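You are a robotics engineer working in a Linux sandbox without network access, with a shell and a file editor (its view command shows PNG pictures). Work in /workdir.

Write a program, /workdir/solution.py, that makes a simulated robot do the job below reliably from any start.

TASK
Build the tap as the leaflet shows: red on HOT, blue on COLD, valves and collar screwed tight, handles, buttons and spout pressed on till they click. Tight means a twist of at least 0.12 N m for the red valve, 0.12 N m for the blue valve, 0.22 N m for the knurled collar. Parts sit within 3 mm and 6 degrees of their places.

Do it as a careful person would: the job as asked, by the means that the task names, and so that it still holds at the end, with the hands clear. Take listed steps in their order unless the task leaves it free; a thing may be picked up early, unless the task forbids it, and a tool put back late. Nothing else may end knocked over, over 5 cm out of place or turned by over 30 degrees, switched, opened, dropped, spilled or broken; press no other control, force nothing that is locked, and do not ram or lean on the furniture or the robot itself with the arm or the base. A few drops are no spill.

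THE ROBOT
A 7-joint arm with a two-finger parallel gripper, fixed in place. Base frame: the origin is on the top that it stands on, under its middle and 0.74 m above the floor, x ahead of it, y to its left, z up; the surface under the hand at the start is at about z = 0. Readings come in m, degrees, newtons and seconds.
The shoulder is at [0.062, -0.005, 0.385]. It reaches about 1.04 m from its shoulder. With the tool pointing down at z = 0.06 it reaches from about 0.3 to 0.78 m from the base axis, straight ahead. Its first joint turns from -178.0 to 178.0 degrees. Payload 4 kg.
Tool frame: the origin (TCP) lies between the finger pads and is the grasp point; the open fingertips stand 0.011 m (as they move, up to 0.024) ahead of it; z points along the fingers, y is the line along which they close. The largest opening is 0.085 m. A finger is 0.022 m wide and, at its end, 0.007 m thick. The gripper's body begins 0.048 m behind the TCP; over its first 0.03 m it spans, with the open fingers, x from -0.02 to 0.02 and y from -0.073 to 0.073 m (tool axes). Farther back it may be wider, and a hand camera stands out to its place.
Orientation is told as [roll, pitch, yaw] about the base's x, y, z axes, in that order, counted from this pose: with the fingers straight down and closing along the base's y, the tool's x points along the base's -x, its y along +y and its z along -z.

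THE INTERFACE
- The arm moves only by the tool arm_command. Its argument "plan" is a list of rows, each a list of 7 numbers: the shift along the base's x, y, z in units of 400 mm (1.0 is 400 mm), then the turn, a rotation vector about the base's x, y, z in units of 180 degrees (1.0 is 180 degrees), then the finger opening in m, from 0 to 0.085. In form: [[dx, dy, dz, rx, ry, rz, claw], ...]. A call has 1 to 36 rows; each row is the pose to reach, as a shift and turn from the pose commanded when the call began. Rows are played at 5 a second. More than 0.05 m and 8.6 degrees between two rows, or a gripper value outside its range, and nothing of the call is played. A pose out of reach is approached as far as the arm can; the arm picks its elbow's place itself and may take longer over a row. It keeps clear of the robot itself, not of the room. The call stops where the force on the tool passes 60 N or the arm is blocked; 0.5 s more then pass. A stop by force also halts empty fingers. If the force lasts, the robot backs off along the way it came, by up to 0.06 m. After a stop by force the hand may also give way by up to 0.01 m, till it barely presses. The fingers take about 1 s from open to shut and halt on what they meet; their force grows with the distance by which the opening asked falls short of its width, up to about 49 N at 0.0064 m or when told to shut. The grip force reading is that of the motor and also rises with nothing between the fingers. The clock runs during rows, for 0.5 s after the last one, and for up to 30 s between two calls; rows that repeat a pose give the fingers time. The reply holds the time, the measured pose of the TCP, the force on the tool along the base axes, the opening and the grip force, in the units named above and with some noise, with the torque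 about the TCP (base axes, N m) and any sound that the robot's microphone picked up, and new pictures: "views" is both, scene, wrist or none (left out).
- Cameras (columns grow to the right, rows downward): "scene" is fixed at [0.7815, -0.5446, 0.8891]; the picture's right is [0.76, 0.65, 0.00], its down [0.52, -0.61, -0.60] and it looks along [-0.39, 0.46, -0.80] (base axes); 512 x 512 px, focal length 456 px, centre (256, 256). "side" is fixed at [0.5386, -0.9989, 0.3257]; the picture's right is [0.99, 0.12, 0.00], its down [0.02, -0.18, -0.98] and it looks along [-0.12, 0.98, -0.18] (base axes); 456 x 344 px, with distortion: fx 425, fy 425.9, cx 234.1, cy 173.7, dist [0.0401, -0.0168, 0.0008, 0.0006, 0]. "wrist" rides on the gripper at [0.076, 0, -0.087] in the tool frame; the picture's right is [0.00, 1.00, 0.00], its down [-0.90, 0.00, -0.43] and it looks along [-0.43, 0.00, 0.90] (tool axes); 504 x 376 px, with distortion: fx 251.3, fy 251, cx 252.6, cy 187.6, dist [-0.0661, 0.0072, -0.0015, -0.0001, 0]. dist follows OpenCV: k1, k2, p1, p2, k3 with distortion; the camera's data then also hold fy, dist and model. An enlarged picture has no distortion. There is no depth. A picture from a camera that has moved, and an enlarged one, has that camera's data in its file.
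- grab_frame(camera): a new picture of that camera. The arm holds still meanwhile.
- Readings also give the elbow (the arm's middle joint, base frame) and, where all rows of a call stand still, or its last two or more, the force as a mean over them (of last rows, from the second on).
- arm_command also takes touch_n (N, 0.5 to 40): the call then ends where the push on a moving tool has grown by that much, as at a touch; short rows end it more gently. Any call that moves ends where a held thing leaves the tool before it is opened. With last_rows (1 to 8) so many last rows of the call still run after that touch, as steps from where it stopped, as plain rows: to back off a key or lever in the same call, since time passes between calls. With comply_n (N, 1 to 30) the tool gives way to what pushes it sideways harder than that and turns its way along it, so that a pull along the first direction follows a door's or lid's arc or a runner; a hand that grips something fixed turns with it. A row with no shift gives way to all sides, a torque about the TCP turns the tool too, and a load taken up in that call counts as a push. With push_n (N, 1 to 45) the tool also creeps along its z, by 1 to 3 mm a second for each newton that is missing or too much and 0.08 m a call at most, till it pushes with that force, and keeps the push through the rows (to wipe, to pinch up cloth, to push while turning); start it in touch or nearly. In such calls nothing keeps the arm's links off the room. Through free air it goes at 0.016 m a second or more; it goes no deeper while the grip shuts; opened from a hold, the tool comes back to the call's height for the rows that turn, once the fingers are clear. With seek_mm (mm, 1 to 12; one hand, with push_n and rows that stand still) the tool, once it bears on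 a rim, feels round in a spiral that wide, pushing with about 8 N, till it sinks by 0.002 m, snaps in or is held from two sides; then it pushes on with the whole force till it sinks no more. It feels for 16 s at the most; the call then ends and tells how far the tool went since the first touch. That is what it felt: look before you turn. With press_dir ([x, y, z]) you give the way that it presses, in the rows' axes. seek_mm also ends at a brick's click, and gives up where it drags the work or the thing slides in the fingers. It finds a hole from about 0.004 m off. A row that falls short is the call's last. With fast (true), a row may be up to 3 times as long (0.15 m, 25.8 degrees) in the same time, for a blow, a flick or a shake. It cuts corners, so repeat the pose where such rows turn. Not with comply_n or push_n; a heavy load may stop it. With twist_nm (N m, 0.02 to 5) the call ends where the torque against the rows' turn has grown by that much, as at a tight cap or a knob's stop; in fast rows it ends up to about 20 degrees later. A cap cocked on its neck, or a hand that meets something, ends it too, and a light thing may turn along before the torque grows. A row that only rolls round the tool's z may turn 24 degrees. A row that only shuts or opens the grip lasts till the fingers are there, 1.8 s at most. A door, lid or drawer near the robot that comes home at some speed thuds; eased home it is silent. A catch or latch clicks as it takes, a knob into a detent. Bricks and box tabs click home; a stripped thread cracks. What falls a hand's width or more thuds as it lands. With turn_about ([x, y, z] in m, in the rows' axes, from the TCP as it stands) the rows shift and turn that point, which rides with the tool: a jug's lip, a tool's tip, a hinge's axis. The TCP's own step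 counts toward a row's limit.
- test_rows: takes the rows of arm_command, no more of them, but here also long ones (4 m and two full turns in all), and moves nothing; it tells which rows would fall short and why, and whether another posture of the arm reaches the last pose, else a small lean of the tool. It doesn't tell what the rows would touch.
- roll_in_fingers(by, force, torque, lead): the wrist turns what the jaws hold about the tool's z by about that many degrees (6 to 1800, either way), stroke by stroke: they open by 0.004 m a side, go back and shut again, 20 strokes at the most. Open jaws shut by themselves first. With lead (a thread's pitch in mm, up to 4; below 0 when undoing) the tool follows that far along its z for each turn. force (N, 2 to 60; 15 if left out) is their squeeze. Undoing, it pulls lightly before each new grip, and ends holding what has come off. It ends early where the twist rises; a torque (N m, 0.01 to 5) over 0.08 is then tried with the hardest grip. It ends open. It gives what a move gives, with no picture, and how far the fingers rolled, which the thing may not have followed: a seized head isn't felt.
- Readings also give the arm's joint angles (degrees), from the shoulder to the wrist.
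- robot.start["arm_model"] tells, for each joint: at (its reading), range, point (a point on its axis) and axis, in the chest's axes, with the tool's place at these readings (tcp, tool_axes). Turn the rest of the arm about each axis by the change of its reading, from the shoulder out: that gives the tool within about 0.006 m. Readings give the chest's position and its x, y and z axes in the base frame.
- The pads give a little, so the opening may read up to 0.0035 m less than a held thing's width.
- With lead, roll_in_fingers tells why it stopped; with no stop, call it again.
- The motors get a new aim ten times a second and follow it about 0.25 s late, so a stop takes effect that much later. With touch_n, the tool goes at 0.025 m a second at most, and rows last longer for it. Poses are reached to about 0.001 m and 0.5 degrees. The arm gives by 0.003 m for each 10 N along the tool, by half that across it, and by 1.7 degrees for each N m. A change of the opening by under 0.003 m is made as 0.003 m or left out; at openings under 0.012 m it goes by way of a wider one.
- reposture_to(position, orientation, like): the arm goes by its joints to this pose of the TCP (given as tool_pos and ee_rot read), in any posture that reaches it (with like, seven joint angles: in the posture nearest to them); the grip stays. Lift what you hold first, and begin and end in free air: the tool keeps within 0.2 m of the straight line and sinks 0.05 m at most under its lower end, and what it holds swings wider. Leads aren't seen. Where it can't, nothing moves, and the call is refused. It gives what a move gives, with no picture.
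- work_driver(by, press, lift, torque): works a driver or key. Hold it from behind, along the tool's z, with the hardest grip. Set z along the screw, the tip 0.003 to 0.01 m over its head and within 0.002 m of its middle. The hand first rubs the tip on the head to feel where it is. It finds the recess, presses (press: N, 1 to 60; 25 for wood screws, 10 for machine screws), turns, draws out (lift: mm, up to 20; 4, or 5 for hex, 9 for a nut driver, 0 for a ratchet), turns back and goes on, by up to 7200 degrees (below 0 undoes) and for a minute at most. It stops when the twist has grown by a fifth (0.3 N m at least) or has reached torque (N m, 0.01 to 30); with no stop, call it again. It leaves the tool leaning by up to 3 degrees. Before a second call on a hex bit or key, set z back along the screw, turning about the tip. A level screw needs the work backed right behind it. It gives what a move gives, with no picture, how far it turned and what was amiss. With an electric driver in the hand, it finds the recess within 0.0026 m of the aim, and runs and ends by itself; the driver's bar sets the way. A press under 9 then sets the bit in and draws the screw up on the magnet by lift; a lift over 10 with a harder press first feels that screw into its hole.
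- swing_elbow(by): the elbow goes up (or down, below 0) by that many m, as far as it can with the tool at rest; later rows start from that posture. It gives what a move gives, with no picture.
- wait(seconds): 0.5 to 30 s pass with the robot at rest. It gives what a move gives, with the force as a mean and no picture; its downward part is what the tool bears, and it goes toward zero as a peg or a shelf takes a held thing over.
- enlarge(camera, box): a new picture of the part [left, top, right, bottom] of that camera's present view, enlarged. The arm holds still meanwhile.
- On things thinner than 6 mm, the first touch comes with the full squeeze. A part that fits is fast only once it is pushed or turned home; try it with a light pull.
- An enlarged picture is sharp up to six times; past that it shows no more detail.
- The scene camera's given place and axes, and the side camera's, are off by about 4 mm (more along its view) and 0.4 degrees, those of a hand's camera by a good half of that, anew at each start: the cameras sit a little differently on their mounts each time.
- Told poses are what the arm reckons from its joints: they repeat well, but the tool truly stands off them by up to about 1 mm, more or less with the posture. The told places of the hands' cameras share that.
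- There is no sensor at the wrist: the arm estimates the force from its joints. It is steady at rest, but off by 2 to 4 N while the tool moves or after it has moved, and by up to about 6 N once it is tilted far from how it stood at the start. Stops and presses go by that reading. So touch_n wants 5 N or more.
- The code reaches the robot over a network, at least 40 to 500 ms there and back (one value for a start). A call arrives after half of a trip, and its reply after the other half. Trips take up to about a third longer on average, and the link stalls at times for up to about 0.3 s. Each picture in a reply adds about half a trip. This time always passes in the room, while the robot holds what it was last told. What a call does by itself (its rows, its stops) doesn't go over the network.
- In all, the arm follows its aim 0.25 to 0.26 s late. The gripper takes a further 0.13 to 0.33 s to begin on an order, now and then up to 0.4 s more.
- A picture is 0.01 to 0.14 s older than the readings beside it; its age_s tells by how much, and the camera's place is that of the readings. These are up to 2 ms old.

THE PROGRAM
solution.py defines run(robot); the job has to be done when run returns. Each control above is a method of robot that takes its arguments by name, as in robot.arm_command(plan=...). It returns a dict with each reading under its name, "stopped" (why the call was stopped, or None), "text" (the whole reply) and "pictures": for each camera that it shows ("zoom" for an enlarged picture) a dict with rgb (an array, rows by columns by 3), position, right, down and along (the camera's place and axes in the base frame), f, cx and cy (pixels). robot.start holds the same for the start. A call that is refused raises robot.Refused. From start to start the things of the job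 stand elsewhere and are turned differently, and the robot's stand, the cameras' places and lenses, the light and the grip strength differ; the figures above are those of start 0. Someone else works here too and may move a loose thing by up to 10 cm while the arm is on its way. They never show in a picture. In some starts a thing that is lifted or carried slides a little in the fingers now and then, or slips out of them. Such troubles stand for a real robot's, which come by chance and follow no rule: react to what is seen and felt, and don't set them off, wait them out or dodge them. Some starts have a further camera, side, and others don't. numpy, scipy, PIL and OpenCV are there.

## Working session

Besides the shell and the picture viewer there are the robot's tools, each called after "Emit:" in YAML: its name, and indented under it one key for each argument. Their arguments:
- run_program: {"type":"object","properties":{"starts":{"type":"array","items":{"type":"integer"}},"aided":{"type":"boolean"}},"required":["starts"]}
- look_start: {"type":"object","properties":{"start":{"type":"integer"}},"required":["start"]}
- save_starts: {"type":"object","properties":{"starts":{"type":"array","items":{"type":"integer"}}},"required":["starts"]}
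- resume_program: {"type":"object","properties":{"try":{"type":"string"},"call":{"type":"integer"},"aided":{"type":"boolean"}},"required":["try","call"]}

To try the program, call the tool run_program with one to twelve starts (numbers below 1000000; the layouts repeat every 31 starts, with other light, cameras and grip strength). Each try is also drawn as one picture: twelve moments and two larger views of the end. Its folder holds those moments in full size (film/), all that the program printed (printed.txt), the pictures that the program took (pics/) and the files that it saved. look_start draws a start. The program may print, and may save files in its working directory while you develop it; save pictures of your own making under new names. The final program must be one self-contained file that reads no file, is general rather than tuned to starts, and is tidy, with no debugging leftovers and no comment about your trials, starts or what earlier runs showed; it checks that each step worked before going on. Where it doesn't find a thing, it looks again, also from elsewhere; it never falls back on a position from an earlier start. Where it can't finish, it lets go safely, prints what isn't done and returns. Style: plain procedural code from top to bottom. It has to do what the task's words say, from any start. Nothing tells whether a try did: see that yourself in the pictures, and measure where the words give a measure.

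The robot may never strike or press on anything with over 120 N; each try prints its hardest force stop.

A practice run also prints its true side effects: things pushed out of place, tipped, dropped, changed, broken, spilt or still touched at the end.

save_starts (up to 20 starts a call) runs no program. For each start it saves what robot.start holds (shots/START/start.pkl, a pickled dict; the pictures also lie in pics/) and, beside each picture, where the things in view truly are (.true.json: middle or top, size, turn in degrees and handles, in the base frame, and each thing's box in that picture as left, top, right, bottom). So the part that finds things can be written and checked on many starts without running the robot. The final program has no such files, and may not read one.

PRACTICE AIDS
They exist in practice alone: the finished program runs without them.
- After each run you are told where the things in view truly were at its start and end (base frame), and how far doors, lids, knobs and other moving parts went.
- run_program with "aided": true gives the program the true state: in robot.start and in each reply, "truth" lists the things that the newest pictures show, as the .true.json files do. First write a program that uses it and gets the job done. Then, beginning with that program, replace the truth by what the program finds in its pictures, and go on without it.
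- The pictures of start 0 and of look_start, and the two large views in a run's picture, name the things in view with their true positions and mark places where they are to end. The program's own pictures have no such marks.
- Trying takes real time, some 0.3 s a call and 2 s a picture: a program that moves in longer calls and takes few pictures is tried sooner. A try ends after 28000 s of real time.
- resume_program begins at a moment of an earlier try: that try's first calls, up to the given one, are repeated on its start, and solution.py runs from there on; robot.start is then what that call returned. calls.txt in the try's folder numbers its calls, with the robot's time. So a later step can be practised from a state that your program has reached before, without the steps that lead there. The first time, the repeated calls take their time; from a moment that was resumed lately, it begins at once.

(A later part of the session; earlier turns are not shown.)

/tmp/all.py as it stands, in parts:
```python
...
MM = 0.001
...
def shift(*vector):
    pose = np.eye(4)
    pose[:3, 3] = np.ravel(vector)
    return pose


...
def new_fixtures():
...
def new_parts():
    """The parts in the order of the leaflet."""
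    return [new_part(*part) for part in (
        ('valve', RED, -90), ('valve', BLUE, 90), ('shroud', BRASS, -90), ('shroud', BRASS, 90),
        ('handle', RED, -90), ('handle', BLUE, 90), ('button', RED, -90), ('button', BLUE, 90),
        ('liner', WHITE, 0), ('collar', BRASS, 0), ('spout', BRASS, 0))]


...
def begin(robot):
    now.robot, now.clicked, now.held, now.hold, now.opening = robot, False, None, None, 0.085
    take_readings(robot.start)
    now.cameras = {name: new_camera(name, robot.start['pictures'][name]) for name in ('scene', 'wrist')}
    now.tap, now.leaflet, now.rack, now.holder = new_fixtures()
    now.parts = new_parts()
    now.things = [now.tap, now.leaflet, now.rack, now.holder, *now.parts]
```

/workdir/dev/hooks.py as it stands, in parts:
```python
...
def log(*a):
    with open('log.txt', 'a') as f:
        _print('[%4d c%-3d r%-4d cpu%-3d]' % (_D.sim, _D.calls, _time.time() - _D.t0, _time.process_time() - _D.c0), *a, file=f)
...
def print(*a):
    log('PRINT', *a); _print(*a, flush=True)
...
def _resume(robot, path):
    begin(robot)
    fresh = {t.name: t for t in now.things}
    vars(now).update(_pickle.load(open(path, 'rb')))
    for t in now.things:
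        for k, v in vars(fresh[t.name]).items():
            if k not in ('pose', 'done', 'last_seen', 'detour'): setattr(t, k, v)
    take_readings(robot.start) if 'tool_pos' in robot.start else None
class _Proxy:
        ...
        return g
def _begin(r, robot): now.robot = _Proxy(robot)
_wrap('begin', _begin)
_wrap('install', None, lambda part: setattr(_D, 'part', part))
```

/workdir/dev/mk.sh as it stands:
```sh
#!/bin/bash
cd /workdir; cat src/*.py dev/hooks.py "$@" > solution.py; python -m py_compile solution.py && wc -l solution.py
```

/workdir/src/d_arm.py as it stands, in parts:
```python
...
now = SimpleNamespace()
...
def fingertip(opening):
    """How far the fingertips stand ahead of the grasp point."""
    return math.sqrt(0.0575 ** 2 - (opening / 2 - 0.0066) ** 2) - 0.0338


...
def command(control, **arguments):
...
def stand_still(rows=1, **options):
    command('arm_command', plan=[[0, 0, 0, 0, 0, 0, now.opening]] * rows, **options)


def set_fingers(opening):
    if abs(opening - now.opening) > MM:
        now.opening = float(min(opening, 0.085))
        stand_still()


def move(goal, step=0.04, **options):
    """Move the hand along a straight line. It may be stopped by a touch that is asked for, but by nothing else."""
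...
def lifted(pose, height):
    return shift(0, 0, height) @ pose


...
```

View /workdir/runs/019_start2/film.png

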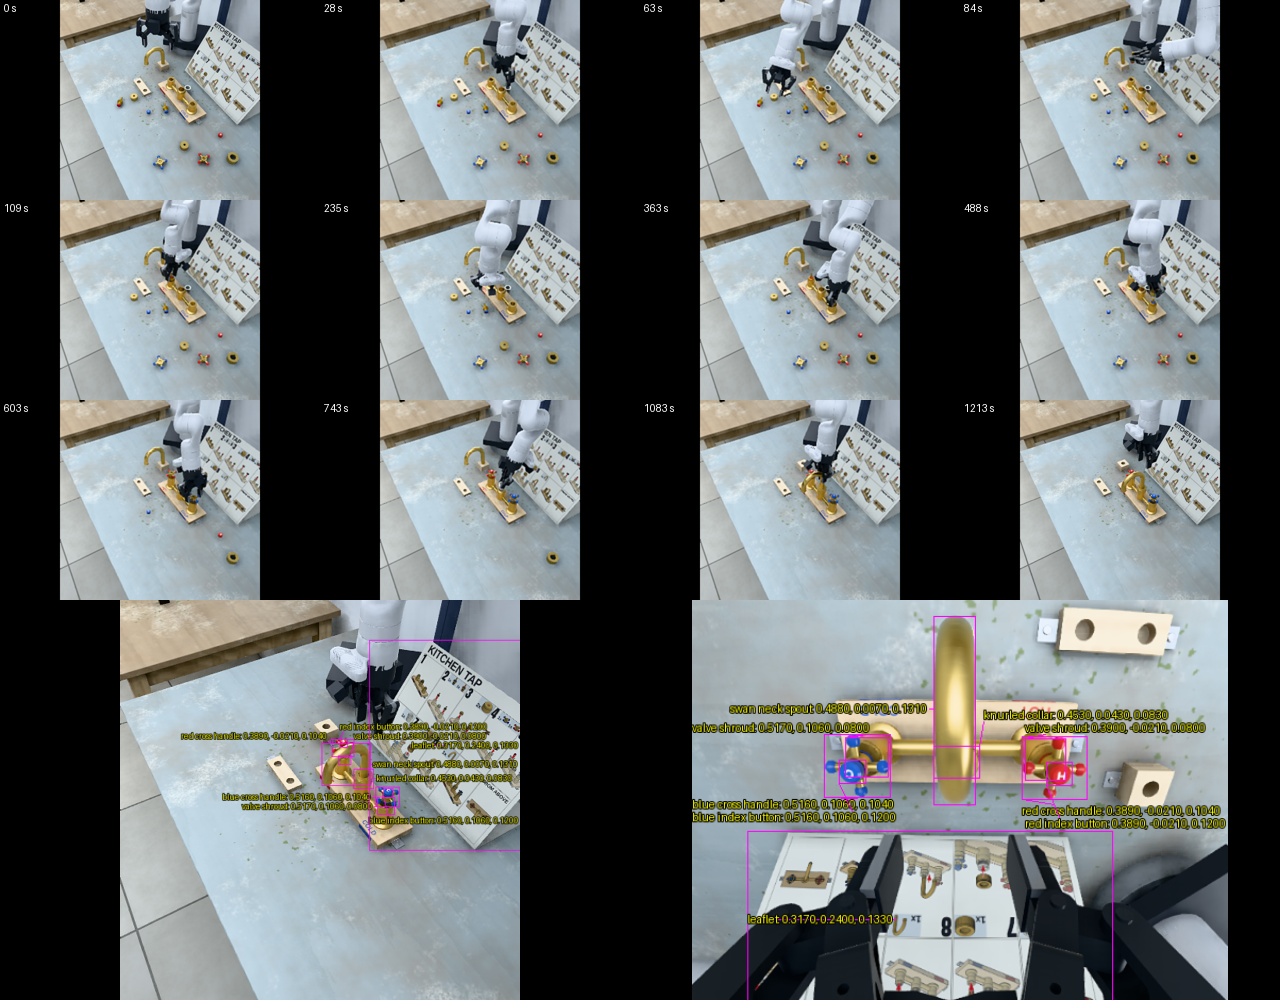

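```bash
cd /workdir && cat > dev/sum.sh <<'EOF'
#!/bin/bash
# short view of a run's log
f=$(ls -d /workdir/runs/$1*|head -1)/log.txt
grep -E "=== install|plan |PRINT|INSPECT|FASTEN|LETGO|REFUSED|heard|left the tool| letter|  hold " $f | sed -E 's/ r[0-9]+ +cpu[0-9]+ *//; s/ +/ /g' | cut -c1-${2:-170}
EOF
chmod +x dev/sum.sh; dev/sum.sh 019
```

```text
[ 54 c52 ] === install red valve on HOT
[ 54 c52 ] plan red valve on HOT tool (-141.9 -253.3 28.4 | yaw -41.3 tilt 30.0) camup 0.50 width 0.0277 open 0.0437 J [-38. 50. 0. 115. 68. -21. -28.] 
[ 85 c69 ] hold before [27.9 0. 34. ] [-0.867 0.002 -0.498]
[ 85 c70 ] hold [28. 0.1 33.8] [-0.873 -0. -0.489]
[ 90 c72 ] LETGO red valve on HOT (-91.0 0.2 54.9 | yaw -59.8 tilt 0.1)
[ 102 c81 ] INSPECT red valve on HOT (-90.3 -0.0 54.4 | yaw -59.7 tilt 0.3)
[ 221 c94 ] FASTEN red valve on HOT True (-90.3 -0.0 49.9 | yaw -59.7 tilt 0.3)
[ 221 c95 ] INSPECT red valve on HOT (-90.1 -0.2 50.6 | yaw -59.6 tilt 0.3)
[ 221 c95 ] === install blue valve on COLD
[ 221 c95 ] plan blue valve on COLD tool (10.1 -93.5 27.9 | yaw -20.8 tilt 15.1) camup -0.26 width 0.0277 open 0.0377 J [ 1. 55. 0. 87. 7. 53. 18.] detour
[ 252 c110] hold before [32. 0. 7.5] [-0.964 0.001 0.266]
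[ 252 c111] hold [32.2 0.9 7.7] [-0.963 -0. 0.268]
[ 256 c113] LETGO blue valve on COLD (-424.2 -260.1 12.9 | yaw -110.9 tilt 90.2)
[ 261 c118] plan blue valve on COLD tool (-459.3 -245.2 29.0 | yaw -20.3 tilt 29.9) camup 0.50 width 0.0277 open 0.0437 J [-79. 57. 0. 89. -40. 49. 134.] 
[ 288 c134] hold before [27.6 0. 33.5] [-0.868 -0.002 -0.497]
[ 288 c135] hold [27.9 0. 33.7] [-0.871 -0. -0.491]
[ 293 c138] LETGO blue valve on COLD (89.0 0.0 54.3 | yaw -59.9 tilt 0.2)
[ 304 c146] INSPECT blue valve on COLD (89.9 -0.1 55.2 | yaw -60.5 tilt 0.4)
[ 428 c155] FASTEN blue valve on COLD True (89.9 -0.1 50.9 | yaw -60.5 tilt 0.4)
[ 428 c156] INSPECT blue valve on COLD (89.8 -0.2 50.6 | yaw -60.1 tilt 0.4)
[ 428 c156] === install shroud on HOT
[ 428 c156] plan shroud on HOT tool (216.5 -131.6 26.7 | yaw -136.6 tilt 14.9) camup -0.26 width 0.037 open 0.053 J [ 2. 66. 0. 59. -18. 57. -83.] 
[ 453 c171] hold before [ 2.4 0. 27. ] [-0.258 0.003 -0.966]
[ 453 c172] hold [ 1.7 0.3 26.7] [-0.254 0.009 -0.967]
[ 463 c177] LETGO shroud on HOT (-89.6 0.0 70.6 | yaw 0.0 tilt 0.1)
[ 468 c182] INSPECT shroud on HOT (-89.3 -0.4 70.1 | yaw 0.4 tilt 0.1)
[ 468 c182] FASTEN shroud on HOT True (-89.3 -0.4 70.1 | yaw 0.4 tilt 0.1)
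[ 468 c183] INSPECT shroud on HOT (-89.2 -0.2 69.7 | yaw 0.6 tilt 0.2)
[ 468 c183] === install shroud on COLD
[ 468 c183] plan shroud on COLD tool (-129.1 -194.2 27.7 | yaw -140.9 tilt 14.9) camup -0.26 width 0.037 open 0.053 J [-32. 53. 0. 93. -19. 43. -49.] 
[ 488 c197] hold before [ 2.4 -0. 28. ] [-0.246 -0.001 -0.969]
[ 488 c198] hold [ 2. 0.4 28.3] [-0.25 0.006 -0.968]
[ 498 c203] LETGO shroud on COLD (90.0 -0.4 69.7 | yaw 15.2 tilt 0.4)
[ 503 c208] INSPECT shroud on COLD (90.1 -0.9 69.9 | yaw 15.0 tilt 0.2)
[ 503 c208] FASTEN shroud on COLD True (90.1 -0.9 69.9 | yaw 15.0 tilt 0.2)
[ 503 c209] INSPECT shroud on COLD (90.1 -0.6 69.4 | yaw 14.4 tilt 0.2)
[ 503 c209] === install red handle on HOT
[ 503 c209] plan red handle on HOT tool (308.4 -96.6 23.5 | yaw -86.6 tilt 0.1) camup 0.00 width 0.058 open 0.07400000000000001 J [ 16. 75. 0. 34. -0. 71. -57.] 
[ 528 c223] hold before [ 0.3 0. 24.9] [ 0.007 0.002 -1. ]
[ 528 c224] hold [ 0.5 -0.9 24.2] [ 0.004 -0.003 -1. ]
[ 536 c229] LETGO red handle on HOT (-90.0 -0.6 95.6 | yaw -89.8 tilt 0.3)
[ 539 c233] INSPECT red handle on HOT (-89.9 -0.4 94.6 | yaw -91.1 tilt 0.3)
[ 557 c242] . arm_c 12 (-89.6 0.6 139.8 | yaw 179.6 tilt 0.1) w0.0 F [-6. -0.4 34.2] J [ -3 32 1 128 -2 20 -130] {'push_n': 35} >> heard: snap
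[ 560 c244] FASTEN red handle on HOT True (-89.9 -0.4 94.7 | yaw -91.1 tilt 0.3)
[ 560 c245] INSPECT red handle on HOT (-90.2 -0.1 93.4 | yaw -91.1 tilt 0.3)
[ 560 c245] === install blue handle on COLD
[ 560 c245] plan blue handle on COLD tool (230.1 -251.7 25.6 | yaw 166.2 tilt 14.9) camup -0.26 width 0.058 open 0.07400000000000001 J [ -1. 69. 0. 51. -11. 48. -141.] 
[ 586 c262] hold before [ 3.5 -0. 27. ] [-0.254 -0. -0.967]
[ 586 c263] hold [ 4.6 -0.5 26.4] [-0.268 0.003 -0.963]
[ 594 c269] PRINT blue handle on COLD: it does not go on
[ 595 c271] hold before [ 4.6 -0.5 26.4] [-0.268 0.003 -0.963]
[ 595 c272] hold [ 4.5 -0.8 25.8] [-0.265 0.001 -0.964]
[ 602 c277] LETGO blue handle on COLD (89.3 -0.7 95.4 | yaw 0.3 tilt 0.2)
[ 608 c282] INSPECT blue handle on COLD (89.9 -0.2 94.9 | yaw 0.2 tilt 0.5)
[ 626 c291] . arm_c 12 (90.0 0.3 139.7 | yaw -179.4 tilt 0.2) w0.0 F [-11.4 -3.4 36.3] J [ 21 42 12 102 -13 38 -136] {'push_n': 35} >> heard: snap
[ 629 c293] FASTEN blue handle on COLD True (89.9 -0.2 94.2 | yaw 0.2 tilt 0.5)
[ 629 c294] INSPECT blue handle on COLD (90.0 -0.0 93.1 | yaw 0.2 tilt 0.3)
[ 629 c294] === install red button on HOT
[ 629 c294] plan red button on HOT tool (252.9 34.8 31.2 | yaw -177.0 tilt 14.9) camup -0.26 width 0.019 open 0.035 J [ 21. 53. 0. 90. -17. 25. -138.] 
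[ 634 c298] letter (-65, np.float32(0.97663236))
[ 655 c310] hold before [ 5.4 0. 30.8] [-0.249 -0.002 -0.969]
[ 655 c311] letter (1, np.float32(0.9598516))
[ 655 c311] hold [ 5.1 0.6 30.8] [-0.242 -0.002 -0.97 ]
[ 662 c316] LETGO red button on HOT (-89.7 0.1 111.5 | yaw 0.1 tilt 0.4)
[ 668 c322] letter (0, np.float32(0.9743004))
[ 668 c322] INSPECT red button on HOT (-89.6 -0.8 112.0 | yaw 0.0 tilt 0.2)
[ 677 c328] . arm_c 6 (-89.6 -0.8 152.1 | yaw -77.6 tilt 0.2) w0.0 F [-1.1 -0.3 1.5] J [ -1 30 4 128 -4 23 -24] {'touch_n': 8} >> heard: snap | stopped in row 6: the forc
[ 684 c331] FASTEN red button on HOT True (-89.6 -0.8 112.8 | yaw 0.0 tilt 0.2)
[ 684 c332] letter (-180, np.float32(0.97625035))
[ 684 c332] INSPECT red button on HOT (-89.7 -0.7 112.0 | yaw -0.1 tilt 0.2)
[ 684 c332] === install blue button on COLD
[ 684 c332] plan blue button on COLD tool (-9.9 -176.3 31.7 | yaw -96.0 tilt 15.0) camup -0.26 width 0.019 open 0.035 J [-15. 58. 0. 77. -10. 58. -29.] 
[ 691 c336] letter (-8, np.float32(0.9441183))
[ 702 c344] hold before [ 4.7 -0. 30.7] [-0.259 0.005 -0.966]
[ 702 c345] letter (-1, np.float32(0.92051953))
[ 702 c345] hold [ 4.4 0.6 31.7] [-0.257 0.008 -0.966]
[ 710 c350] LETGO blue button on COLD (90.1 0.5 110.5 | yaw -0.2 tilt 0.3)
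[ 711 c351] . arm_c 1 (93.4 -2.3 141.1 | yaw -42.7 tilt 15.1) w34.5 F [-0.9 1.1 0.7] J [11 50 0 83 -2 62 -8] >> heard: snap
[ 715 c355] letter (3, np.float32(0.95003307))
[ 715 c355] INSPECT blue button on COLD (90.2 -0.5 111.5 | yaw 2.8 tilt 0.3)
[ 715 c355] FASTEN blue button on COLD True (90.2 -0.5 111.5 | yaw 2.8 tilt 0.3)
[ 715 c356] letter (-1, np.float32(0.9541534))
[ 715 c356] INSPECT blue button on COLD (90.4 -0.8 111.9 | yaw 1.4 tilt 0.3)
[ 715 c356] === install liner
[ 715 c356] plan liner tool (-29.2 65.7 47.8 | yaw 63.4 tilt 15.1) camup -0.26 width 0.032 open 0.048 J [ 26. 40. 0. 129. 48. 20. 36.] 
[ 740 c373] hold before [ 9.4 -0. 46.4] [-0.263 0.007 -0.965]
[ 740 c374] hold [ 9.6 -1.1 46.7] [-0.272 0.011 -0.962]
[ 747 c379] LETGO liner (-1.1 0.1 77.4 | yaw -45.2 tilt 0.1)
[ 752 c384] INSPECT liner (0.6 0.4 78.0 | yaw -46.4 tilt 0.9)
[ 767 c391] FASTEN liner True (0.6 0.4 60.9 | yaw -46.4 tilt 0.9)
[ 767 c392] INSPECT liner (0.8 0.2 59.5 | yaw -47.4 tilt 0.7)
[ 767 c392] === install collar
[ 767 c392] plan collar tool (359.8 8.3 33.1 | yaw 130.3 tilt 15.0) camup -0.26 width 0.0428 open 0.0588 J [ 28. 65. 0. 60. 11. 43. 139.] 
[ 789 c406] hold before [ 4.5 0. 33.7] [-0.279 -0.001 -0.96 ]
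[ 789 c407] hold [ 3.8 -0.3 34. ] [-0.276 -0.003 -0.961]
[ 797 c412] LETGO collar (-0.8 -0.2 75.7 | yaw -104.9 tilt 0.3)
[ 804 c418] INSPECT collar (0.5 0.8 76.5 | yaw -104.4 tilt 0.2)
[ 927 c431] FASTEN collar True (0.5 0.8 71.3 | yaw -104.4 tilt 0.2)
[ 927 c432] INSPECT collar (0.2 -0.6 72.2 | yaw -104.9 tilt 0.5)
[ 927 c432] === install spout
[ 927 c432] plan spout tool (-249.6 39.2 121.8 | yaw -90.0 tilt 15.0) camup -0.26 width 0.021 open 0.037000000000000005 J [-34. 25. 0. 133. -5. 37. -7.] 
[ 949 c449] hold before [ 19.7 0. 117.6] [-0.209 -0. -0.978]
[ 949 c450] hold [ 18.5 -0.7 115.1] [-0.199 0.008 -0.98 ]
[ 969 c458] . arm_c 12 (1.5 -5.9 169.4 | yaw -89.7 tilt 11.2) w20.9 F [-7.1 -2.2 35. ] J [ -1 37 -1 106 -10 46 -37] {'push_n': 35, 'press_dir': [0, 0, -1]} >> heard: snap
[ 969 c458] LETGO spout (1.3 -1.8 52.9 | yaw 0.1 tilt 0.3)
[ 977 c464] INSPECT spout (0.8 -1.6 49.3 | yaw 0.3 tilt 0.4)
[ 977 c464] PRINT spout: it does not sit right
[ 977 c464] plan spout tool (1.0 -3.9 165.9 | yaw -89.7 tilt 0.1) camup 0.00 width 0.021 open 0.037000000000000005 J [ 6. 26. 0. 111. -0. 42. -50.] 
[ 990 c474] . arm_c 3 (-0.0 -4.4 220.3 | yaw -89.4 tilt 0.3) w20.9 F [-0.1 1.1 -0.7] J [ 8 26 3 111 -2 43 -48] >> heard: pop
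[ 991 c476] hold before [ -1.7 0. 117.2] [-0.013 -0.004 -1. ]
[ 991 c477] hold [ -2.2 -1.9 115.6] [-0.013 0.02 -1. ]
[1007 c484] . arm_c 12 (0.5 -4.2 166.1 | yaw -89.7 tilt 0.7) w20.9 F [-3.5 -1.7 22.4] J [ 7 33 3 114 -3 34 -47] {'push_n': 25, 'press_dir': [0, 0, -1]} >> heard: snap
[1007 c484] LETGO spout (1.4 -0.8 50.5 | yaw -0.2 tilt 0.7)
[1014 c490] INSPECT spout (0.3 -1.0 49.4 | yaw 0.3 tilt 0.6)
[1014 c490] PRINT spout: it does not sit right
[1014 c490] plan spout tool (-0.1 -2.8 166.0 | yaw -89.7 tilt 0.2) camup -0.00 width 0.021 open 0.037000000000000005 J [ 6. 26. 0. 112. -0. 42. -50.] 
[1027 c500] . arm_c 3 (-0.3 -3.0 220.8 | yaw -89.2 tilt 0.2) w20.9 F [ 0.2 -0.4 -1.2] J [ 8 26 4 112 -2 42 -47] >> heard: pop
[1028 c502] hold before [ -1.1 0. 116.6] [-0.014 -0.002 -1. ]
[1028 c503] hold [ -1. -1.6 115.3] [-0.013 0.013 -1. ]
[1048 c511] . arm_c 12 (0.5 -2.8 165.6 | yaw -89.8 tilt 0.6) w20.9 F [-4.5 0.3 32.3] J [ 8 33 4 114 -4 33 -46] {'push_n': 35, 'press_dir': [0, 0, -1]} >> heard: snap
[1048 c511] LETGO spout (1.9 -0.7 50.3 | yaw -0.2 tilt 0.7)
[1055 c517] INSPECT spout (0.9 -0.7 49.5 | yaw 0.3 tilt 0.4)
[1055 c517] FASTEN spout True (0.9 -0.7 49.5 | yaw 0.3 tilt 0.4)
[1055 c518] INSPECT spout (0.6 -0.6 49.3 | yaw 0.4 tilt 0.3)
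[1055 c518] PRINT spout: it is not home
[1055 c518] plan spout tool (0.1 -3.1 165.9 | yaw -89.6 tilt 0.2) camup 0.00 width 0.021 open 0.037000000000000005 J [ 6. 26. 0. 112. -0. 42. -50.] 
[1068 c528] . arm_c 3 (-1.4 -2.6 220.6 | yaw -89.8 tilt 0.1) w20.9 F [ 0.5 1. -2.2] J [ 9 26 5 112 -3 42 -47] >> heard: pop
[1069 c530] hold before [ -3. 0. 116.3] [ 0.001 -0.007 -1. ]
[1069 c531] hold [ -3.3 -2.1 114.3] [ 0.007 0.017 -1. ]
[1089 c539] . arm_c 12 (0.4 -3.1 165.7 | yaw -89.5 tilt 0.9) w20.9 F [-7.2 1.1 33.1] J [ 10 32 5 115 -4 32 -47] {'push_n': 35, 'press_dir': [0, 0, -1]} >> heard: snap
[1089 c539] LETGO spout (2.1 -1.5 51.4 | yaw 0.2 tilt 0.9)
[1095 c545] INSPECT spout (0.9 -1.7 49.4 | yaw 0.6 tilt 1.0)
[1095 c545] PRINT spout: it does not sit right
[1095 c545] plan spout tool (0.0 -2.9 166.0 | yaw -89.4 tilt 0.5) camup 0.00 width 0.021 open 0.037000000000000005 J [ 5. 26. 0. 112. -1. 42. -50.] 
[1105 c552] . arm_c 3 (-1.1 -2.4 221.4 | yaw -89.2 tilt 0.1) w20.9 F [ 0.5 0. -1.1] J [ 10 26 6 112 -4 42 -46] >> heard: pop
[1106 c554] hold before [ -2.2 0. 116.7] [-0.01 -0.002 -1. ]
[1106 c555] hold [ -2. -1.5 115.2] [-0.008 0.014 -1. ]
[1125 c563] . arm_c 12 (1.0 -3.7 166.0 | yaw -89.8 tilt 0.5) w20.9 F [-6.1 -1.3 33.4] J [ 9 33 5 114 -6 34 -45] {'push_n': 35, 'press_dir': [0, 0, -1]} >> heard: snap
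[1125 c563] LETGO spout (1.6 -0.9 50.8 | yaw -0.3 tilt 0.4)
[1132 c569] INSPECT spout (-0.3 -0.7 49.6 | yaw 0.3 tilt 0.4)
[1132 c569] FASTEN spout True (-0.3 -0.7 49.6 | yaw 0.3 tilt 0.4)
[1132 c570] INSPECT spout (-0.2 -0.5 49.4 | yaw 0.2 tilt 0.4)
[1132 c570] PRINT spout: it is not home
[1132 c570] plan spout tool (0.1 -2.8 165.9 | yaw -89.8 tilt 0.1) camup -0.00 width 0.021 open 0.037000000000000005 J [ 6. 26. 0. 112. 0. 42. -51.] 
[1144 c578] . arm_c 3 (-0.7 -2.7 220.8 | yaw -89.9 tilt 0.5) w20.9 F [-0.1 0.9 -1.2] J [ 11 26 7 112 -4 43 -46] >> heard: pop
[1145 c580] hold before [ -2.2 -0. 116.5] [-0.003 -0.002 -1. ]
[1145 c581] hold [ -2.4 -1.2 115. ] [ 0.003 0.011 -1. ]
[1163 c588] . arm_c 12 (0.3 -2.8 165.9 | yaw -90.1 tilt 0.6) w20.9 F [-4.1 -1.8 32.2] J [ 11 33 6 115 -6 33 -46] {'push_n': 35, 'press_dir': [0, 0, -1]} >> heard: snap
[1163 c588] LETGO spout (0.7 -1.2 50.9 | yaw -0.1 tilt 0.3)
[1170 c594] INSPECT spout (-0.1 -1.2 48.5 | yaw 0.3 tilt 0.4)
[1170 c594] PRINT spout: it does not sit right
[1170 c594] plan spout tool (-0.2 -3.4 165.1 | yaw -89.7 tilt 0.1) camup -0.00 width 0.021 open 0.037000000000000005 J [ 6. 26. 0. 112. -0. 42. -50.] 
[1183 c604] . arm_c 3 (-0.8 -3.6 220.9 | yaw -89.5 tilt 0.1) w20.9 F [-0.6 0.2 -0.7] J [ 11 26 8 112 -5 42 -45] >> heard: pop
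[1184 c606] hold before [ -2.4 -0. 116.6] [-0.006 -0.001 -1. ]
[1184 c607] hold [ -2.6 -1.1 114.7] [-0.002 0.009 -1. ]
[1204 c615] . arm_c 12 (0.3 -3.0 165.7 | yaw -89.7 tilt 0.2) w20.9 F [-6.6 -2. 34.4] J [ 10 32 7 115 -6 33 -44] {'push_n': 35, 'press_dir': [0, 0, -1]} >> heard: snap
[1204 c615] LETGO spout (1.4 -0.9 51.0 | yaw -0.2 tilt 0.6)
[1211 c621] INSPECT spout (0.7 -0.9 49.9 | yaw 0.3 tilt 0.6)
[1211 c621] FASTEN spout True (0.7 -0.9 49.9 | yaw 0.3 tilt 0.6)
[1211 c622] INSPECT spout (0.6 -0.8 49.5 | yaw 0.3 tilt 0.6)
[1211 c622] PRINT finished 1032
```

```bash
cd /workdir && grep -h -i -n "button" runs/01[0-3]_start2/printed.txt | cut -c1-50,51-420 | grep -o "index button[^)]*)" | uniq | tail -30; cat dev/e10.py; sed -n '/=== install red button/,/=== install liner/p' runs/019_start2/log.txt | grep -E "TRUE|arm_c|LETGO" | sed -E 's/ r[0-9]+ +cpu[0-9]+ *//; s/ +/ /g' | cut -c1-200 | sed -n '12,36p'
```

```text
index button', [0.389, -0.021, 0.118], -55.0, 0)
def run(robot):
    begin(robot); S['grip']=0.045
    H=np.array([0.3886,-0.0214,0]); M=H+0.09*U+[0.0003,0.0003,0]
    sp=np.array([0.278,-0.137,0.081])+[0.001,-0.001,0]
    ax=Z*math.cos(math.radians(3))-V*math.sin(math.radians(3)); 
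    foot=sp*[1,1,0]+0.057*V+Z*0.0048
    h=0.107
    move(foot+0.25*ax,down(225),views='none')
    R=down(315,3); print(R[:,2],ax)
    move(foot+0.25*ax,R,views='none')
    exact(foot+(h+0.05)*ax,R); inhand((126,100,378,288))
    exact(foot+h*ax,R,step=0.01); inhand((126,100,378,288))
    move(grip=0,views='none'); inhand((126,100,378,288))
    move(pos()+ax*0.06,step=0.01,views='none'); inhand((126,100,378,288))
    move(pos()*[1,1,0]+Z*(h+0.16),down(315),views='none')
    move(M+Z*(h+0.16),down(315),views='none')
    exact(M+Z*(h+0.105),down(315)); inhand((126,100,378,288)); inhand((200,130,304,208))
    zoom(M+Z*0.15,0.25,'side'); zoom(M+Z*0.10,0.08,'side')
    move(M+Z*(h+0.05),step=0.002,touch_n=6,views='none',tag='spout'); print('bottom',pos()[2]-h); inhand((126,100,378,288))
    for n in (10,15,20,25,30,35,40,45):
        r=push(n,rows=10); print('bottom',pos()[2]-h); inhand((126,100,378,288))
        if 'heard' in r['text']: break
    zoom(M+Z*0.15,0.25,'side')
[ 653 c308] . arm_c 1 (-88.3 -1.4 256.1 | yaw -76.3 tilt 14.5) w18.8 F [-0.5 0.1 -0.1] J [-10 24 -1 109 -6 60 -19] 
[ 655 c309] . arm_c 3 (-90.0 -2.5 175.6 | yaw -76.3 tilt 14.5) w18.8 F [-0.4 0.6 -1. ] J [-10 33 0 114 -8 47 -16] 
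[ 655 c309] TRUE red index button [-90.3 0.5 153.6] yaw 1 tilt 0
[ 655 c310] TRUE red index button [-89.6 -0.2 153.6] yaw 1 tilt 0
[ 657 c312] . arm_c 1 (-88.7 -1.9 150.8 | yaw -77.4 tilt 14.0) w18.8 F [-0.9 0.7 -1.1] J [ -9 36 0 115 -8 42 -16] 
[ 658 c313] . arm_c 1 (-89.4 -2.5 149.7 | yaw -77.4 tilt 14.0) w18.8 F [-1.1 0.2 -1.2] J [ -9 36 0 115 -8 42 -16] 
[ 659 c314] . arm_c 1 (-88.6 -3.1 149.9 | yaw -77.3 tilt 13.6) w18.8 F [-1.3 0.2 -1.2] J [ -9 36 0 115 -9 42 -16] 
[ 660 c315] . arm_c 1 (-89.0 -1.8 150.7 | yaw -77.3 tilt 14.3) w18.8 F [-0.9 0.4 -1.1] J [-10 36 0 115 -9 42 -16] 
[ 662 c316] . arm_c 6 (-88.7 -2.5 142.6 | yaw -77.3 tilt 14.4) w18.8 F [-0.9 0.2 7.1] J [-10 37 0 115 -9 41 -16] {'touch_n': 10} 
[ 662 c316] LETGO red button on HOT (-89.7 0.1 111.5 | yaw 0.1 tilt 0.4)
[ 663 c317] . arm_c 1 (-88.7 -2.5 142.7 | yaw -77.3 tilt 14.4) w18.8 F [-0.6 0.1 5.3] J [-10 37 0 115 -9 41 -16] 
[ 665 c318] . arm_c 1 (-88.7 -2.4 142.8 | yaw -77.3 tilt 14.4) w34.5 F [ 0.3 0.2 -0.5] J [-10 37 0 115 -9 41 -16] 
[ 666 c319] . arm_c 3 (-88.8 -1.9 185.9 | yaw -77.3 tilt 14.3) w34.5 F [-0.7 0.8 -0.2] J [ -9 32 1 114 -8 48 -17] 
[ 667 c320] . arm_c 1 (-88.7 -2.1 186.1 | yaw -77.8 tilt 14.3) w50.5 F [-0.6 0.5 0.2] J [ -9 32 1 114 -8 48 -17] 
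[ 668 c321] . arm_c 2 (-90.3 -0.3 177.3 | yaw -77.6 tilt 0.1) w50.5 F [0.3 0.6 1.1] J [ -1 26 4 127 -4 28 -25] 
[ 668 c321] TRUE red index button [-89. 0.5 120.6] yaw 0 tilt 0
[ 671 c323] . arm_c 1 (-90.3 -0.3 177.3 | yaw -77.6 tilt 0.2) w0.0 F [0.5 0.6 1.1] J [ -1 26 4 127 -4 28 -25] 
[ 672 c324] . arm_c 1 (-90.1 0.7 158.9 | yaw -77.6 tilt 0.2) w0.0 F [-0.4 0.9 -0.1] J [ -1 28 4 128 -4 24 -24] 
[ 673 c325] . arm_c 1 (-89.8 -0.8 160.1 | yaw -77.6 tilt 0.2) w0.0 F [-0.4 0.7 0.2] J [ -1 28 4 127 -4 24 -24] 
[ 674 c326] . arm_c 1 (-90.2 0.8 158.7 | yaw -77.6 tilt 0.4) w0.0 F [ 0.3 0.2 -0.2] J [ -2 28 3 128 -5 24 -24] 
[ 675 c327] . arm_c 1 (-89.8 -0.1 159.7 | yaw -77.6 tilt 0.1) w0.0 F [-0.3 0.7 0. ] J [ -1 28 4 128 -4 24 -24] 
[ 677 c328] . arm_c 6 (-89.6 -0.8 152.1 | yaw -77.6 tilt 0.2) w0.0 F [-1.1 -0.3 1.5] J [ -1 30 4 128 -4 23 -24] {'touch_n': 8} >> heard: snap | stopped in row 6: the force on the tool changed by as mu
[ 681 c329] . arm_c 12 (-89.6 -0.9 151.9 | yaw -77.6 tilt 0.2) w0.0 F [-2.4 0.3 15.3] J [ -1 30 4 128 -5 23 -24] {'push_n': 15} 
[ 682 c330] . arm_c 2 (-89.4 -0.5 197.1 | yaw -77.6 tilt 0.3) w0.0 F [-0.5 0.3 -0.1] J [ 0 23 5 126 -4 32 -25] 
[ 684 c331] . arm_c 1 (-89.7 -0.3 196.6 | yaw -77.6 tilt 0.2) w60.9 F [-1. 0.5 0. ] J [ 0 23 5 125 -4 32 -25] 
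```

```bash
cd /workdir && grep -l "index button'" runs/0*/printed.txt; f=$(grep -l "index button'" runs/0*/printed.txt | tail -1); n=$(grep -n "index button'" $f | head -1 | cut -d: -f1); sed -n "$((n>22?n-22:1)),$((n+12))p" $f | cut -c1-230; cat dev/e9.py
```

```text
runs/006_start2/printed.txt
runs/008_start2/printed.txt
runs/009_start2/printed.txt
runs/010_start2/printed.txt
runs/011_start2/printed.txt
runs/012_start2/printed.txt
runs/013_start2/printed.txt
tighten 148.4 0.49 -0.4 -24.2
tighten 147.1 0.32 -0.4 -25.0
tighten 145.9 0.46 -0.3 -25.8
tighten 144.5 0.74 -0.4 -26.6
tighten 143.3 0.58 0.6 -27.3
tighten 141.6 0.64 -0.2 -28.4
tighten 140.0 0.72 -0.1 -29.5
tighten 138.4 0.64 0.0 -30.4
tighten 136.8 0.44 0.1 -31.4
tighten 135.1 0.53 -0.3 -32.5
move t=496.3 [0.4527, 0.0413, 0.0973] [0.0, -0.5, 133.9] F [-0.9, -0.1, 0.0] T [-0.04, 0.0, -0.24] w 0.06 0.1 J [13.2, 41.9, 10.8, 116.9, -19.4, 23.2, -33.2] 
     >> mean force: [-1.07, -0.1, -0.16] | joints allow a turn about the tool's z of: [190.0, -290.0]
free undo 135.5 -0.13 -0.1 -32.2
free undo 136.9 -0.27 0.3 -31.3
free undo 138.4 -0.06 0.0 -30.4
free undo 140.2 -0.11 0.0 -29.3
free tighten 138.7 -0.15 0.0 -30.2
free tighten 137.2 -0.19 0.0 -31.2
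free tighten 135.7 -0.19 -0.5 -32.1
free tighten 134.2 -0.24 0.0 -33.1
move t=506.1 [0.4528, 0.0415, 0.2469] [0.1, 0.3, 134.7] F [-0.5, 1.0, -0.9] T [-0.25, 0.04, -0.23] w 0.06 0.0 J [20.6, 23.5, 19.6, 110.7, -10.1, 47.3, -40.9] 
     >> joints allow a turn about the tool's z of: [190.0, -290.0]
{'stopped': None, 'text': 'would fall short: row 1 (row 1: joint 4 at its end (1 is at the shoulder); short by 0.046 m and 0.0 degrees; no clear posture reaches the last pose from here; it does with the tool turned by [-11.0, 11.0
{'stopped': None, 'text': 'every row is in reach', 'every row is in reach': '', 'truth': [{'name': 'valve shroud', 'centre': [0.7, 0.107, 0.01], 'size': [0.037, 0.037, 0.02], 'yaw': 97.0, 'tilt': 0, 'foot_top_z': [0.0, 0.02]}, {'n
rep t=518.2 [0.2679, -0.1266, 0.2357] [-0.1, 15.3, -45.2] F [0.2, 0.2, 0.2] T [0.19, 0.18, -0.13] w 0.06 0.0 J [-37.7, 18.5, -3.5, 124.2, -2.1, 52.4, 170.6] 
move t=519.6 [0.2678, -0.1267, 0.2357] [0.3, 15.0, -45.1] F [0.2, -0.2, 0.4] T [0.2, 0.2, -0.12] w 0.0452 0.1 J [-38.1, 18.3, -3.5, 124.4, -2.4, 52.1, 171.2] 
     >> mean force: [0.17, -0.16, 0.34] | joints allow a turn about the tool's z of: [360.0, -100.0]
move t=521.5 [0.2554, -0.1143, 0.1699] [-0.4, 14.9, -44.8] F [-0.9, 1.2, -0.7] T [-0.24, 0.02, -0.07] w 0.0452 0.0 J [-43.7, 27.4, -12.6, 131.4, 4.8, 36.4, 162.7] 
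     >> joints allow a turn about the tool's z of: [360.0, -100.0]
fix t=522.4 [0.2552, -0.1145, 0.1686] [-0.2, 15.3, -45.3] F [-1.0, 1.0, -0.5] T [-0.22, 0.04, -0.09] w 0.0452 0.0 J [-44.2, 27.9, -12.7, 131.2, 4.4, 36.6, 163.0] 
     >> joints allow a turn about the tool's z of: [360.0, -100.0]
fix t=523.4 [0.2543, -0.1138, 0.1689] [0.3, 15.0, -44.5] F [-0.9, -0.1, -0.2] T [-0.08, -0.03, -0.22] w 0.0452 0.0 J [-46.1, 27.9, -15.0, 131.6, 5.8, 36.1, 162.2] 
     >> joints allow a turn about the tool's z of: [360.0, -100.0]
   truth: [('valve shroud', [0.7, 0.107, 0.01], 97.0, 0), ('valve shroud', [0.389, -0.021, 0.08], -171.0, 0), ('white spout liner', [0.453, 0.043, 0.076], -61.0, 0), ('red cross handle', [0.389, -0.021, 0.104], -135.0, 0), ('red i
move t=525.4 [0.2456, -0.1047, 0.1208] [0.0, 14.8, -45.1] F [-0.9, -0.1, -0.2] T [-0.03, 0.02, 0.12] w 0.0452 0.1 J [-45.2, 36.1, -15.1, 135.7, 13.3, 24.2, 153.9] 
def run(robot):
    begin(robot); S['grip']=0.0
    H=np.array([0.3886,-0.0214,0]); M=H+0.09*U
    h=0.006+tip(0.043)
    for k in range(5):
        r=note(robot.roll_in_fingers(by=720,force=30,torque=0.35,lead=1.5),'roll'); print('bottom',pos()[2]-h); inhand()
        if r['stopped']: break
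    zoom(M+Z*0.09,0.12,'side')
    move(grip=0.0,views='none')
    for tw in (0.3,0.5):
        move(rv=np.radians([0,0,-30]),turn=2,twist_nm=tw,views='none',tag='tw'); inhand()
    move(grip=0.06,views='none')
    move(pos()+Z*0.15,down(135),views='none')
    sp=np.array([0.278,-0.137,0.081])
    for yaw,tilt,d in ((135,0,[0,0,0.2]),(225,0,[0,0,0.2]),(225,-30,[0,0,0.18]+U*0.06),(180,-20,[0,0,0.18]+U*0.06)):
        move(sp+d,down(yaw,tilt),views='wrist'); zoom(sp,0.22)
```

```bash
cd /workdir && cat dev/e7.py; for r in 008 009 010; do echo == $r; grep -n -E "red index button', \[0.38|heard|^push|^press|^button" runs/${r}_start2/printed.txt | sed -E "s/truth: .*(\('red index button[^)]*\)).*/\1/; s/ T \[[^]]*\]//; s/ J \[.*//" | cut -c1-140 | tail -32; done
```

```text
def run(robot):
    begin(robot); S['grip']=0.035
    t0=time.time()
    H=np.array([0.3886,-0.0214,0]); M=H+0.09*U
    move(grip=0,views='none')
    exact(H+Z*0.16,down(135))
    move(H+Z*0.14,step=0.002,touch_n=6,views='none',tag='button')
    for n in (10,20,40):
        push(n,rows=5); inhand()
    move(pos()+Z*0.05,views='none'); inhand((168,120,336,246))
    # liner
    h=pick([0.386,0.066],135,0.032,0.022)
    move(M+Z*0.2,down(135),views='none')
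    exact(M+Z*(h+0.088),down(135)); inhand()
    move(M+Z*(h+0.05),step=0.002,touch_n=6,views='none',tag='liner'); print('bottom',pos()[2]-h); inhand()
    push(15,rows=5); print('bottom',pos()[2]-h)
    move(grip=0.045,views='none'); move(pos()+Z*0.06,views='none'); inhand((168,120,336,246))
    # collar
    h=pick([0.707,0.303],200,0.043,0.006)
    move(M+Z*0.2,down(135),views='none')
    exact(M+Z*(h+0.096),down(135)); inhand()
    move(M+Z*(h+0.06),step=0.002,touch_n=6,views='none',tag='collar'); print('bottom',pos()[2]-h); inhand()
    zoom(M+Z*0.09,0.12,'side')
    print('real',time.time()-t0)
== 008
76:push t=203.4 [0.3882, -0.0211, 0.1178] [-0.2, -0.2, 135.3] F [-2.2, 0.2, 10.6] w 0.058 39.4
80:push t=206.4 [0.3882, -0.0211, 0.1177] [-0.2, -0.2, 135.3] F [-4.0, 0.2, 21.1] w 0.058 39.5
84:push t=209.5 [0.389, -0.0218, 0.1073] [-0.4, 0.1, 135.3] F [-4.2, -2.6, 24.1] w 0.0577 38.7
88:push t=212.2 [0.3885, -0.0219, 0.0775] [-0.1, 0.0, 135.1] F [-2.5, 0.3, 2.3] w 0.0519 35.8
89:     >> mean force: [-3.71, -2.74, 22.73] | joints allow a turn about the tool's z of: [210.0, -290.0] | heard: snap | stopped in row 9: 
127:button t=240.5 [0.3874, -0.0205, 0.1399] [0.0, 0.1, 134.9] F [-0.8, -0.1, -6.2] w 0.0183 40.9
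128:     >> joints allow a turn about the tool's z of: [200.0, -290.0] | heard: snap | stopped in row 5: the force on the tool changed by as
130:   ('red index button', [0.389, -0.021, 0.119], -56.0, 1)
131:push t=243.6 [0.3874, -0.0205, 0.1396] [0.0, 0.0, 134.9] F [-6.0, 0.9, 8.0] w 0.0183 41.0
134:   ('red index button', [0.389, -0.021, 0.119], -56.0, 0)
135:push t=246.8 [0.3874, -0.0205, 0.1396] [0.0, 0.0, 134.9] F [-8.4, 0.8, 21.0] w 0.0183 40.9
138:   ('red index button', [0.389, -0.021, 0.119], -56.0, 0)
139:push t=249.8 [0.3873, -0.0205, 0.1395] [0.0, 0.1, 134.9] F [-10.3, 0.8, 31.4] w 0.0183 40.8
142:   ('red index button', [0.389, -0.021, 0.118], -56.0, 0)
143:push t=252.9 [0.3873, -0.0205, 0.1394] [-0.1, 0.2, 134.9] F [-12.6, 0.7, 44.5] w 0.0183 41.0
146:   ('red index button', [0.389, -0.021, 0.118], -56.0, 0)
148:     >> mean force: [-1.04, -0.58, 0.61] | joints allow a turn about the tool's z of: [200.0, -290.0] | heard: pop
151:   ('red index button', [0.389, -0.021, 0.12], -55.0, 0)
== 009
5:button t=262.4 [0.389, -0.0215, 0.1513] [0.1, 0.1, 134.9] F [-0.7, 0.3, 1.6] w 0.0 30.7
7:push t=264.1 [0.3894, -0.0217, 0.1501] [-0.1, 0.2, 134.9] F [-1.2, 0.5, 8.8] w 0.0 30.9
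8:     >> mean force: [-1.27, 0.46, 8.14] | joints allow a turn about the tool's z of: [200.0, -290.0] | heard: snap
9:   ('red index button', [0.389, -0.021, 0.118], -55.0, 0)
10:push t=266.2 [0.3895, -0.0216, 0.15] [0.0, 0.2, 134.9] F [-4.1, -1.5, 19.5] w 0.0 31.0
12:   ('red index button', [0.389, -0.021, 0.118], -55.0, 0)
13:push t=268.2 [0.3894, -0.0217, 0.1498] [-0.2, 0.3, 134.9] F [-6.9, -1.2, 39.8] w 0.0 31.0
15:   ('red index button', [0.389, -0.021, 0.118], -55.0, 0)
18:   ('red index button', [0.389, -0.021, 0.118], -55.0, 0)
37:   ('red index button', [0.389, -0.021, 0.118], -55.0, 0)
48:   ('red index button', [0.389, -0.021, 0.118], -55.0, 0)
52:   ('red index button', [0.389, -0.021, 0.118], -55.0, 0)
53:push t=292.6 [0.4518, 0.043, 0.1198] [0.1, 0.0, 134.9] F [-4.5, -0.8, 14.1] w 0.0307 41.2
60:   ('red index button', [0.389, -0.021, 0.118], -55.0, 0)
77:   ('red index button', [0.389, -0.021, 0.118], -55.0, 0)
88:   ('red index button', [0.389, -0.021, 0.118], -55.0, 0)
92:   ('red index button', [0.389, -0.021, 0.118], -55.0, 0)
== 010
12:   ('red index button', [0.389, -0.021, 0.118], -55.0, 0)
13:push t=305.5 [0.4524, 0.0416, 0.1307] [0.1, 0.0, 134.9] F [-2.6, -0.3, 9.8] w 0.0212 0.3
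16:   ('red index button', [0.389, -0.021, 0.118], -55.0, 0)
17:push t=308.2 [0.4526, 0.0417, 0.1283] [0.1, -0.1, 134.8] F [-3.7, -0.6, 13.6] w 0.0212 1.4
20:   ('red index button', [0.389, -0.021, 0.118], -55.0, 0)
21:push t=310.9 [0.4526, 0.0417, 0.1209] [0.1, -0.1, 134.9] F [-3.9, -0.4, 15.7] w 0.0212 1.6
24:   ('red index button', [0.389, -0.021, 0.118], -55.0, 0)
25:push t=313.6 [0.4525, 0.0417, 0.115] [0.1, 0.0, 134.9] F [-6.0, -0.8, 24.7] w 0.022 3.1
28:   ('red index button', [0.389, -0.021, 0.118], -55.0, 0)
29:push t=316.8 [0.454, 0.0427, 0.115] [-0.2, 0.2, 135.0] F [-5.3, -0.5, 30.7] w 0.0183 1.7
32:   ('red index button', [0.389, -0.021, 0.118], -55.0, 0)
33:push t=319.4 [0.4543, 0.0429, 0.115] [-0.1, 0.1, 135.0] F [-6.6, -1.0, 39.2] w 0.0183 3.0
36:   ('red index button', [0.389, -0.021, 0.118], -55.0, 0)
39:   ('red index button', [0.389, -0.021, 0.118], -55.0, 0)
58:   ('red index button', [0.389, -0.021, 0.118], -55.0, 0)
67:   ('red index button', [0.389, -0.021, 0.118], -55.0, 0)
71:   ('red index button', [0.389, -0.021, 0.118], -55.0, 0)
```

```bash
cd /workdir && sed -n '324,331p' runs/019_start2/calls.txt; ls runs/019_start2/*.pkl; cat > dev/r_t.py <<'EOF'
def tr(tag):
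    r = now.robot.r.enlarge(camera='wrist', box=[168, 150, 336, 276])
    print(tag, 'tool z %.1f' % (now.tool[2, 3] / MM), now.force, 'click', now.clicked, [(t['centre'], t['yaw'], t['tilt']) for t in r['truth'] if 'red index' in t['name']])
    now.clicked = False
def run(robot):
    _resume(robot, '/workdir/runs/019_start2/state_06_c294.pkl')
    now.opening = 0; now.clicked = False
    tr('start')
    for f in (10, 20, 30, 45):
        stand_still(12, push_n=f); tr(f)
    move(lifted(now.tool, 0.02)); tr('up')
    set_fingers(0.035)
    move(shift(0, 0, 0.118 + fingertip(0.019) - now.tool[2, 3]) @ now.tool); set_fingers(0); tr('grip')
    for k in range(10):
        r = command('arm_command', plan=[[0, 0, 0.0007 / 0.4, 0, 0, 0, 0]] * 3); tr('pull %s' % r.get('heard'))
EOF
dev/mk.sh dev/r_t.py
```

```text
324 672.8 s arm_command
325 673.7 s arm_command
326 674.6 s arm_command
327 675.6 s arm_command
328 677.9 s arm_command
329 681.2 s arm_command
330 682.3 s arm_command
331 684.0 s arm_command
runs/019_start2/state_00_c52.pkl
runs/019_start2/state_01_c95.pkl
runs/019_start2/state_02_c156.pkl
runs/019_start2/state_03_c183.pkl
runs/019_start2/state_04_c209.pkl
runs/019_start2/state_05_c245.pkl
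runs/019_start2/state_06_c294.pkl
runs/019_start2/state_07_c332.pkl
runs/019_start2/state_08_c356.pkl
runs/019_start2/state_09_c392.pkl
runs/019_start2/state_10_c432.pkl
runs/019_start2/state_end_c622.pkl
1535 solution.py
```

Emit:
resume_program:
  try: "019_start2"
  call: 328
  aided: true

```text
start 2: the program crashed; ended at 678 s after 0 calls; force stops 0; side effects: mixer hot button is still touched; picture: runs/020_start2/film.png
truly, at the start (base frame, m): valve shroud middle [0.7, 0.107, 0.01], turned 97.0 degrees; valve shroud middle [0.498, -0.183, 0.01], turned -170.0 degrees; white spout liner middle [0.386, 0.066, 0.016], turned -62.0 degrees; red valve middle [0.543, -0.238, 0.012], turned -87.0 degrees; red cross handle middle [0.74, 0.192, 0.011], turned -132.0 degrees; red index button middle [0.609, 0.249, 0.008], turned -55.0 degrees; blue valve middle [0.526, -0.017, 0.012], turned -66.0 degrees; blue cross handle middle [0.797, 0.028, 0.011], turned 121.0 degrees; blue index button middle [0.567, -0.088, 0.008], turned -7.0 degrees; knurled collar middle [0.707, 0.303, 0.012], turned 105.0 degrees; swan neck spout middle [0.278, -0.137, 0.081], turned 45.0 degrees; leaflet middle [0.317, 0.24, 0.133], turned 45.0 degrees
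truly, at the end (base frame, m): valve shroud middle [0.39, -0.021, 0.08], turned 147.0 degrees; valve shroud middle [0.517, 0.106, 0.08], turned -121.0 degrees; white spout liner middle [0.386, 0.066, 0.016], turned -62.0 degrees; red valve middle [0.389, -0.021, 0.078], turned -15.0 degrees; red cross handle middle [0.389, -0.021, 0.104], turned 134.0 degrees; red index button middle [0.389, -0.021, 0.12], turned 45.0 degrees; blue valve middle [0.516, 0.106, 0.078], turned -15.0 degrees; blue cross handle middle [0.516, 0.106, 0.104], turned 135.0 degrees; blue index button middle [0.567, -0.088, 0.008], turned -7.0 degrees; knurled collar middle [0.707, 0.303, 0.012], turned 105.0 degrees; swan neck spout middle [0.278, -0.137, 0.081], turned 45.0 degrees; leaflet middle [0.317, 0.24, 0.133], turned 45.0 degrees
Traceback (most recent call last):
  File "solution.py", line 1526, in run
    _resume(robot, '/workdir/runs/019_start2/state_06_c294.pkl')
    ~~~~~~~^^^^^^^^^^^^^^^^^^^^^^^^^^^^^^^^^^^^^^^^^^^^^^^^^^^^^
  File "solution.py", line 1492, in _resume
    begin(robot)
    ~~~~~^^^^^^^
  File "solution.py", line 1448, in g
    r = f(*a, **k)
  File "solution.py", line 1413, in begin
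    now.cameras = {name: new_camera(name, robot.start['pictures'][name]) for name in ('scene', 'wrist')}
                                          ~~~~~~~~~~~~~~~~~~~~~~~^^^^^^
KeyError: 'scene'
```

```bash
cd /workdir && python - <<'EOF'
s=open('dev/hooks.py').read()
s=s.replace("""    begin(robot)
    fresh = {t.name: t for t in now.things}
""","""    now.robot = _Proxy(robot)
    fresh = {t.name: t for t in (*new_fixtures(), *new_parts())}
""")
open('dev/hooks.py','w').write(s)
EOF
dev/mk.sh dev/r_t.py
```

```text
1535 solution.py
```

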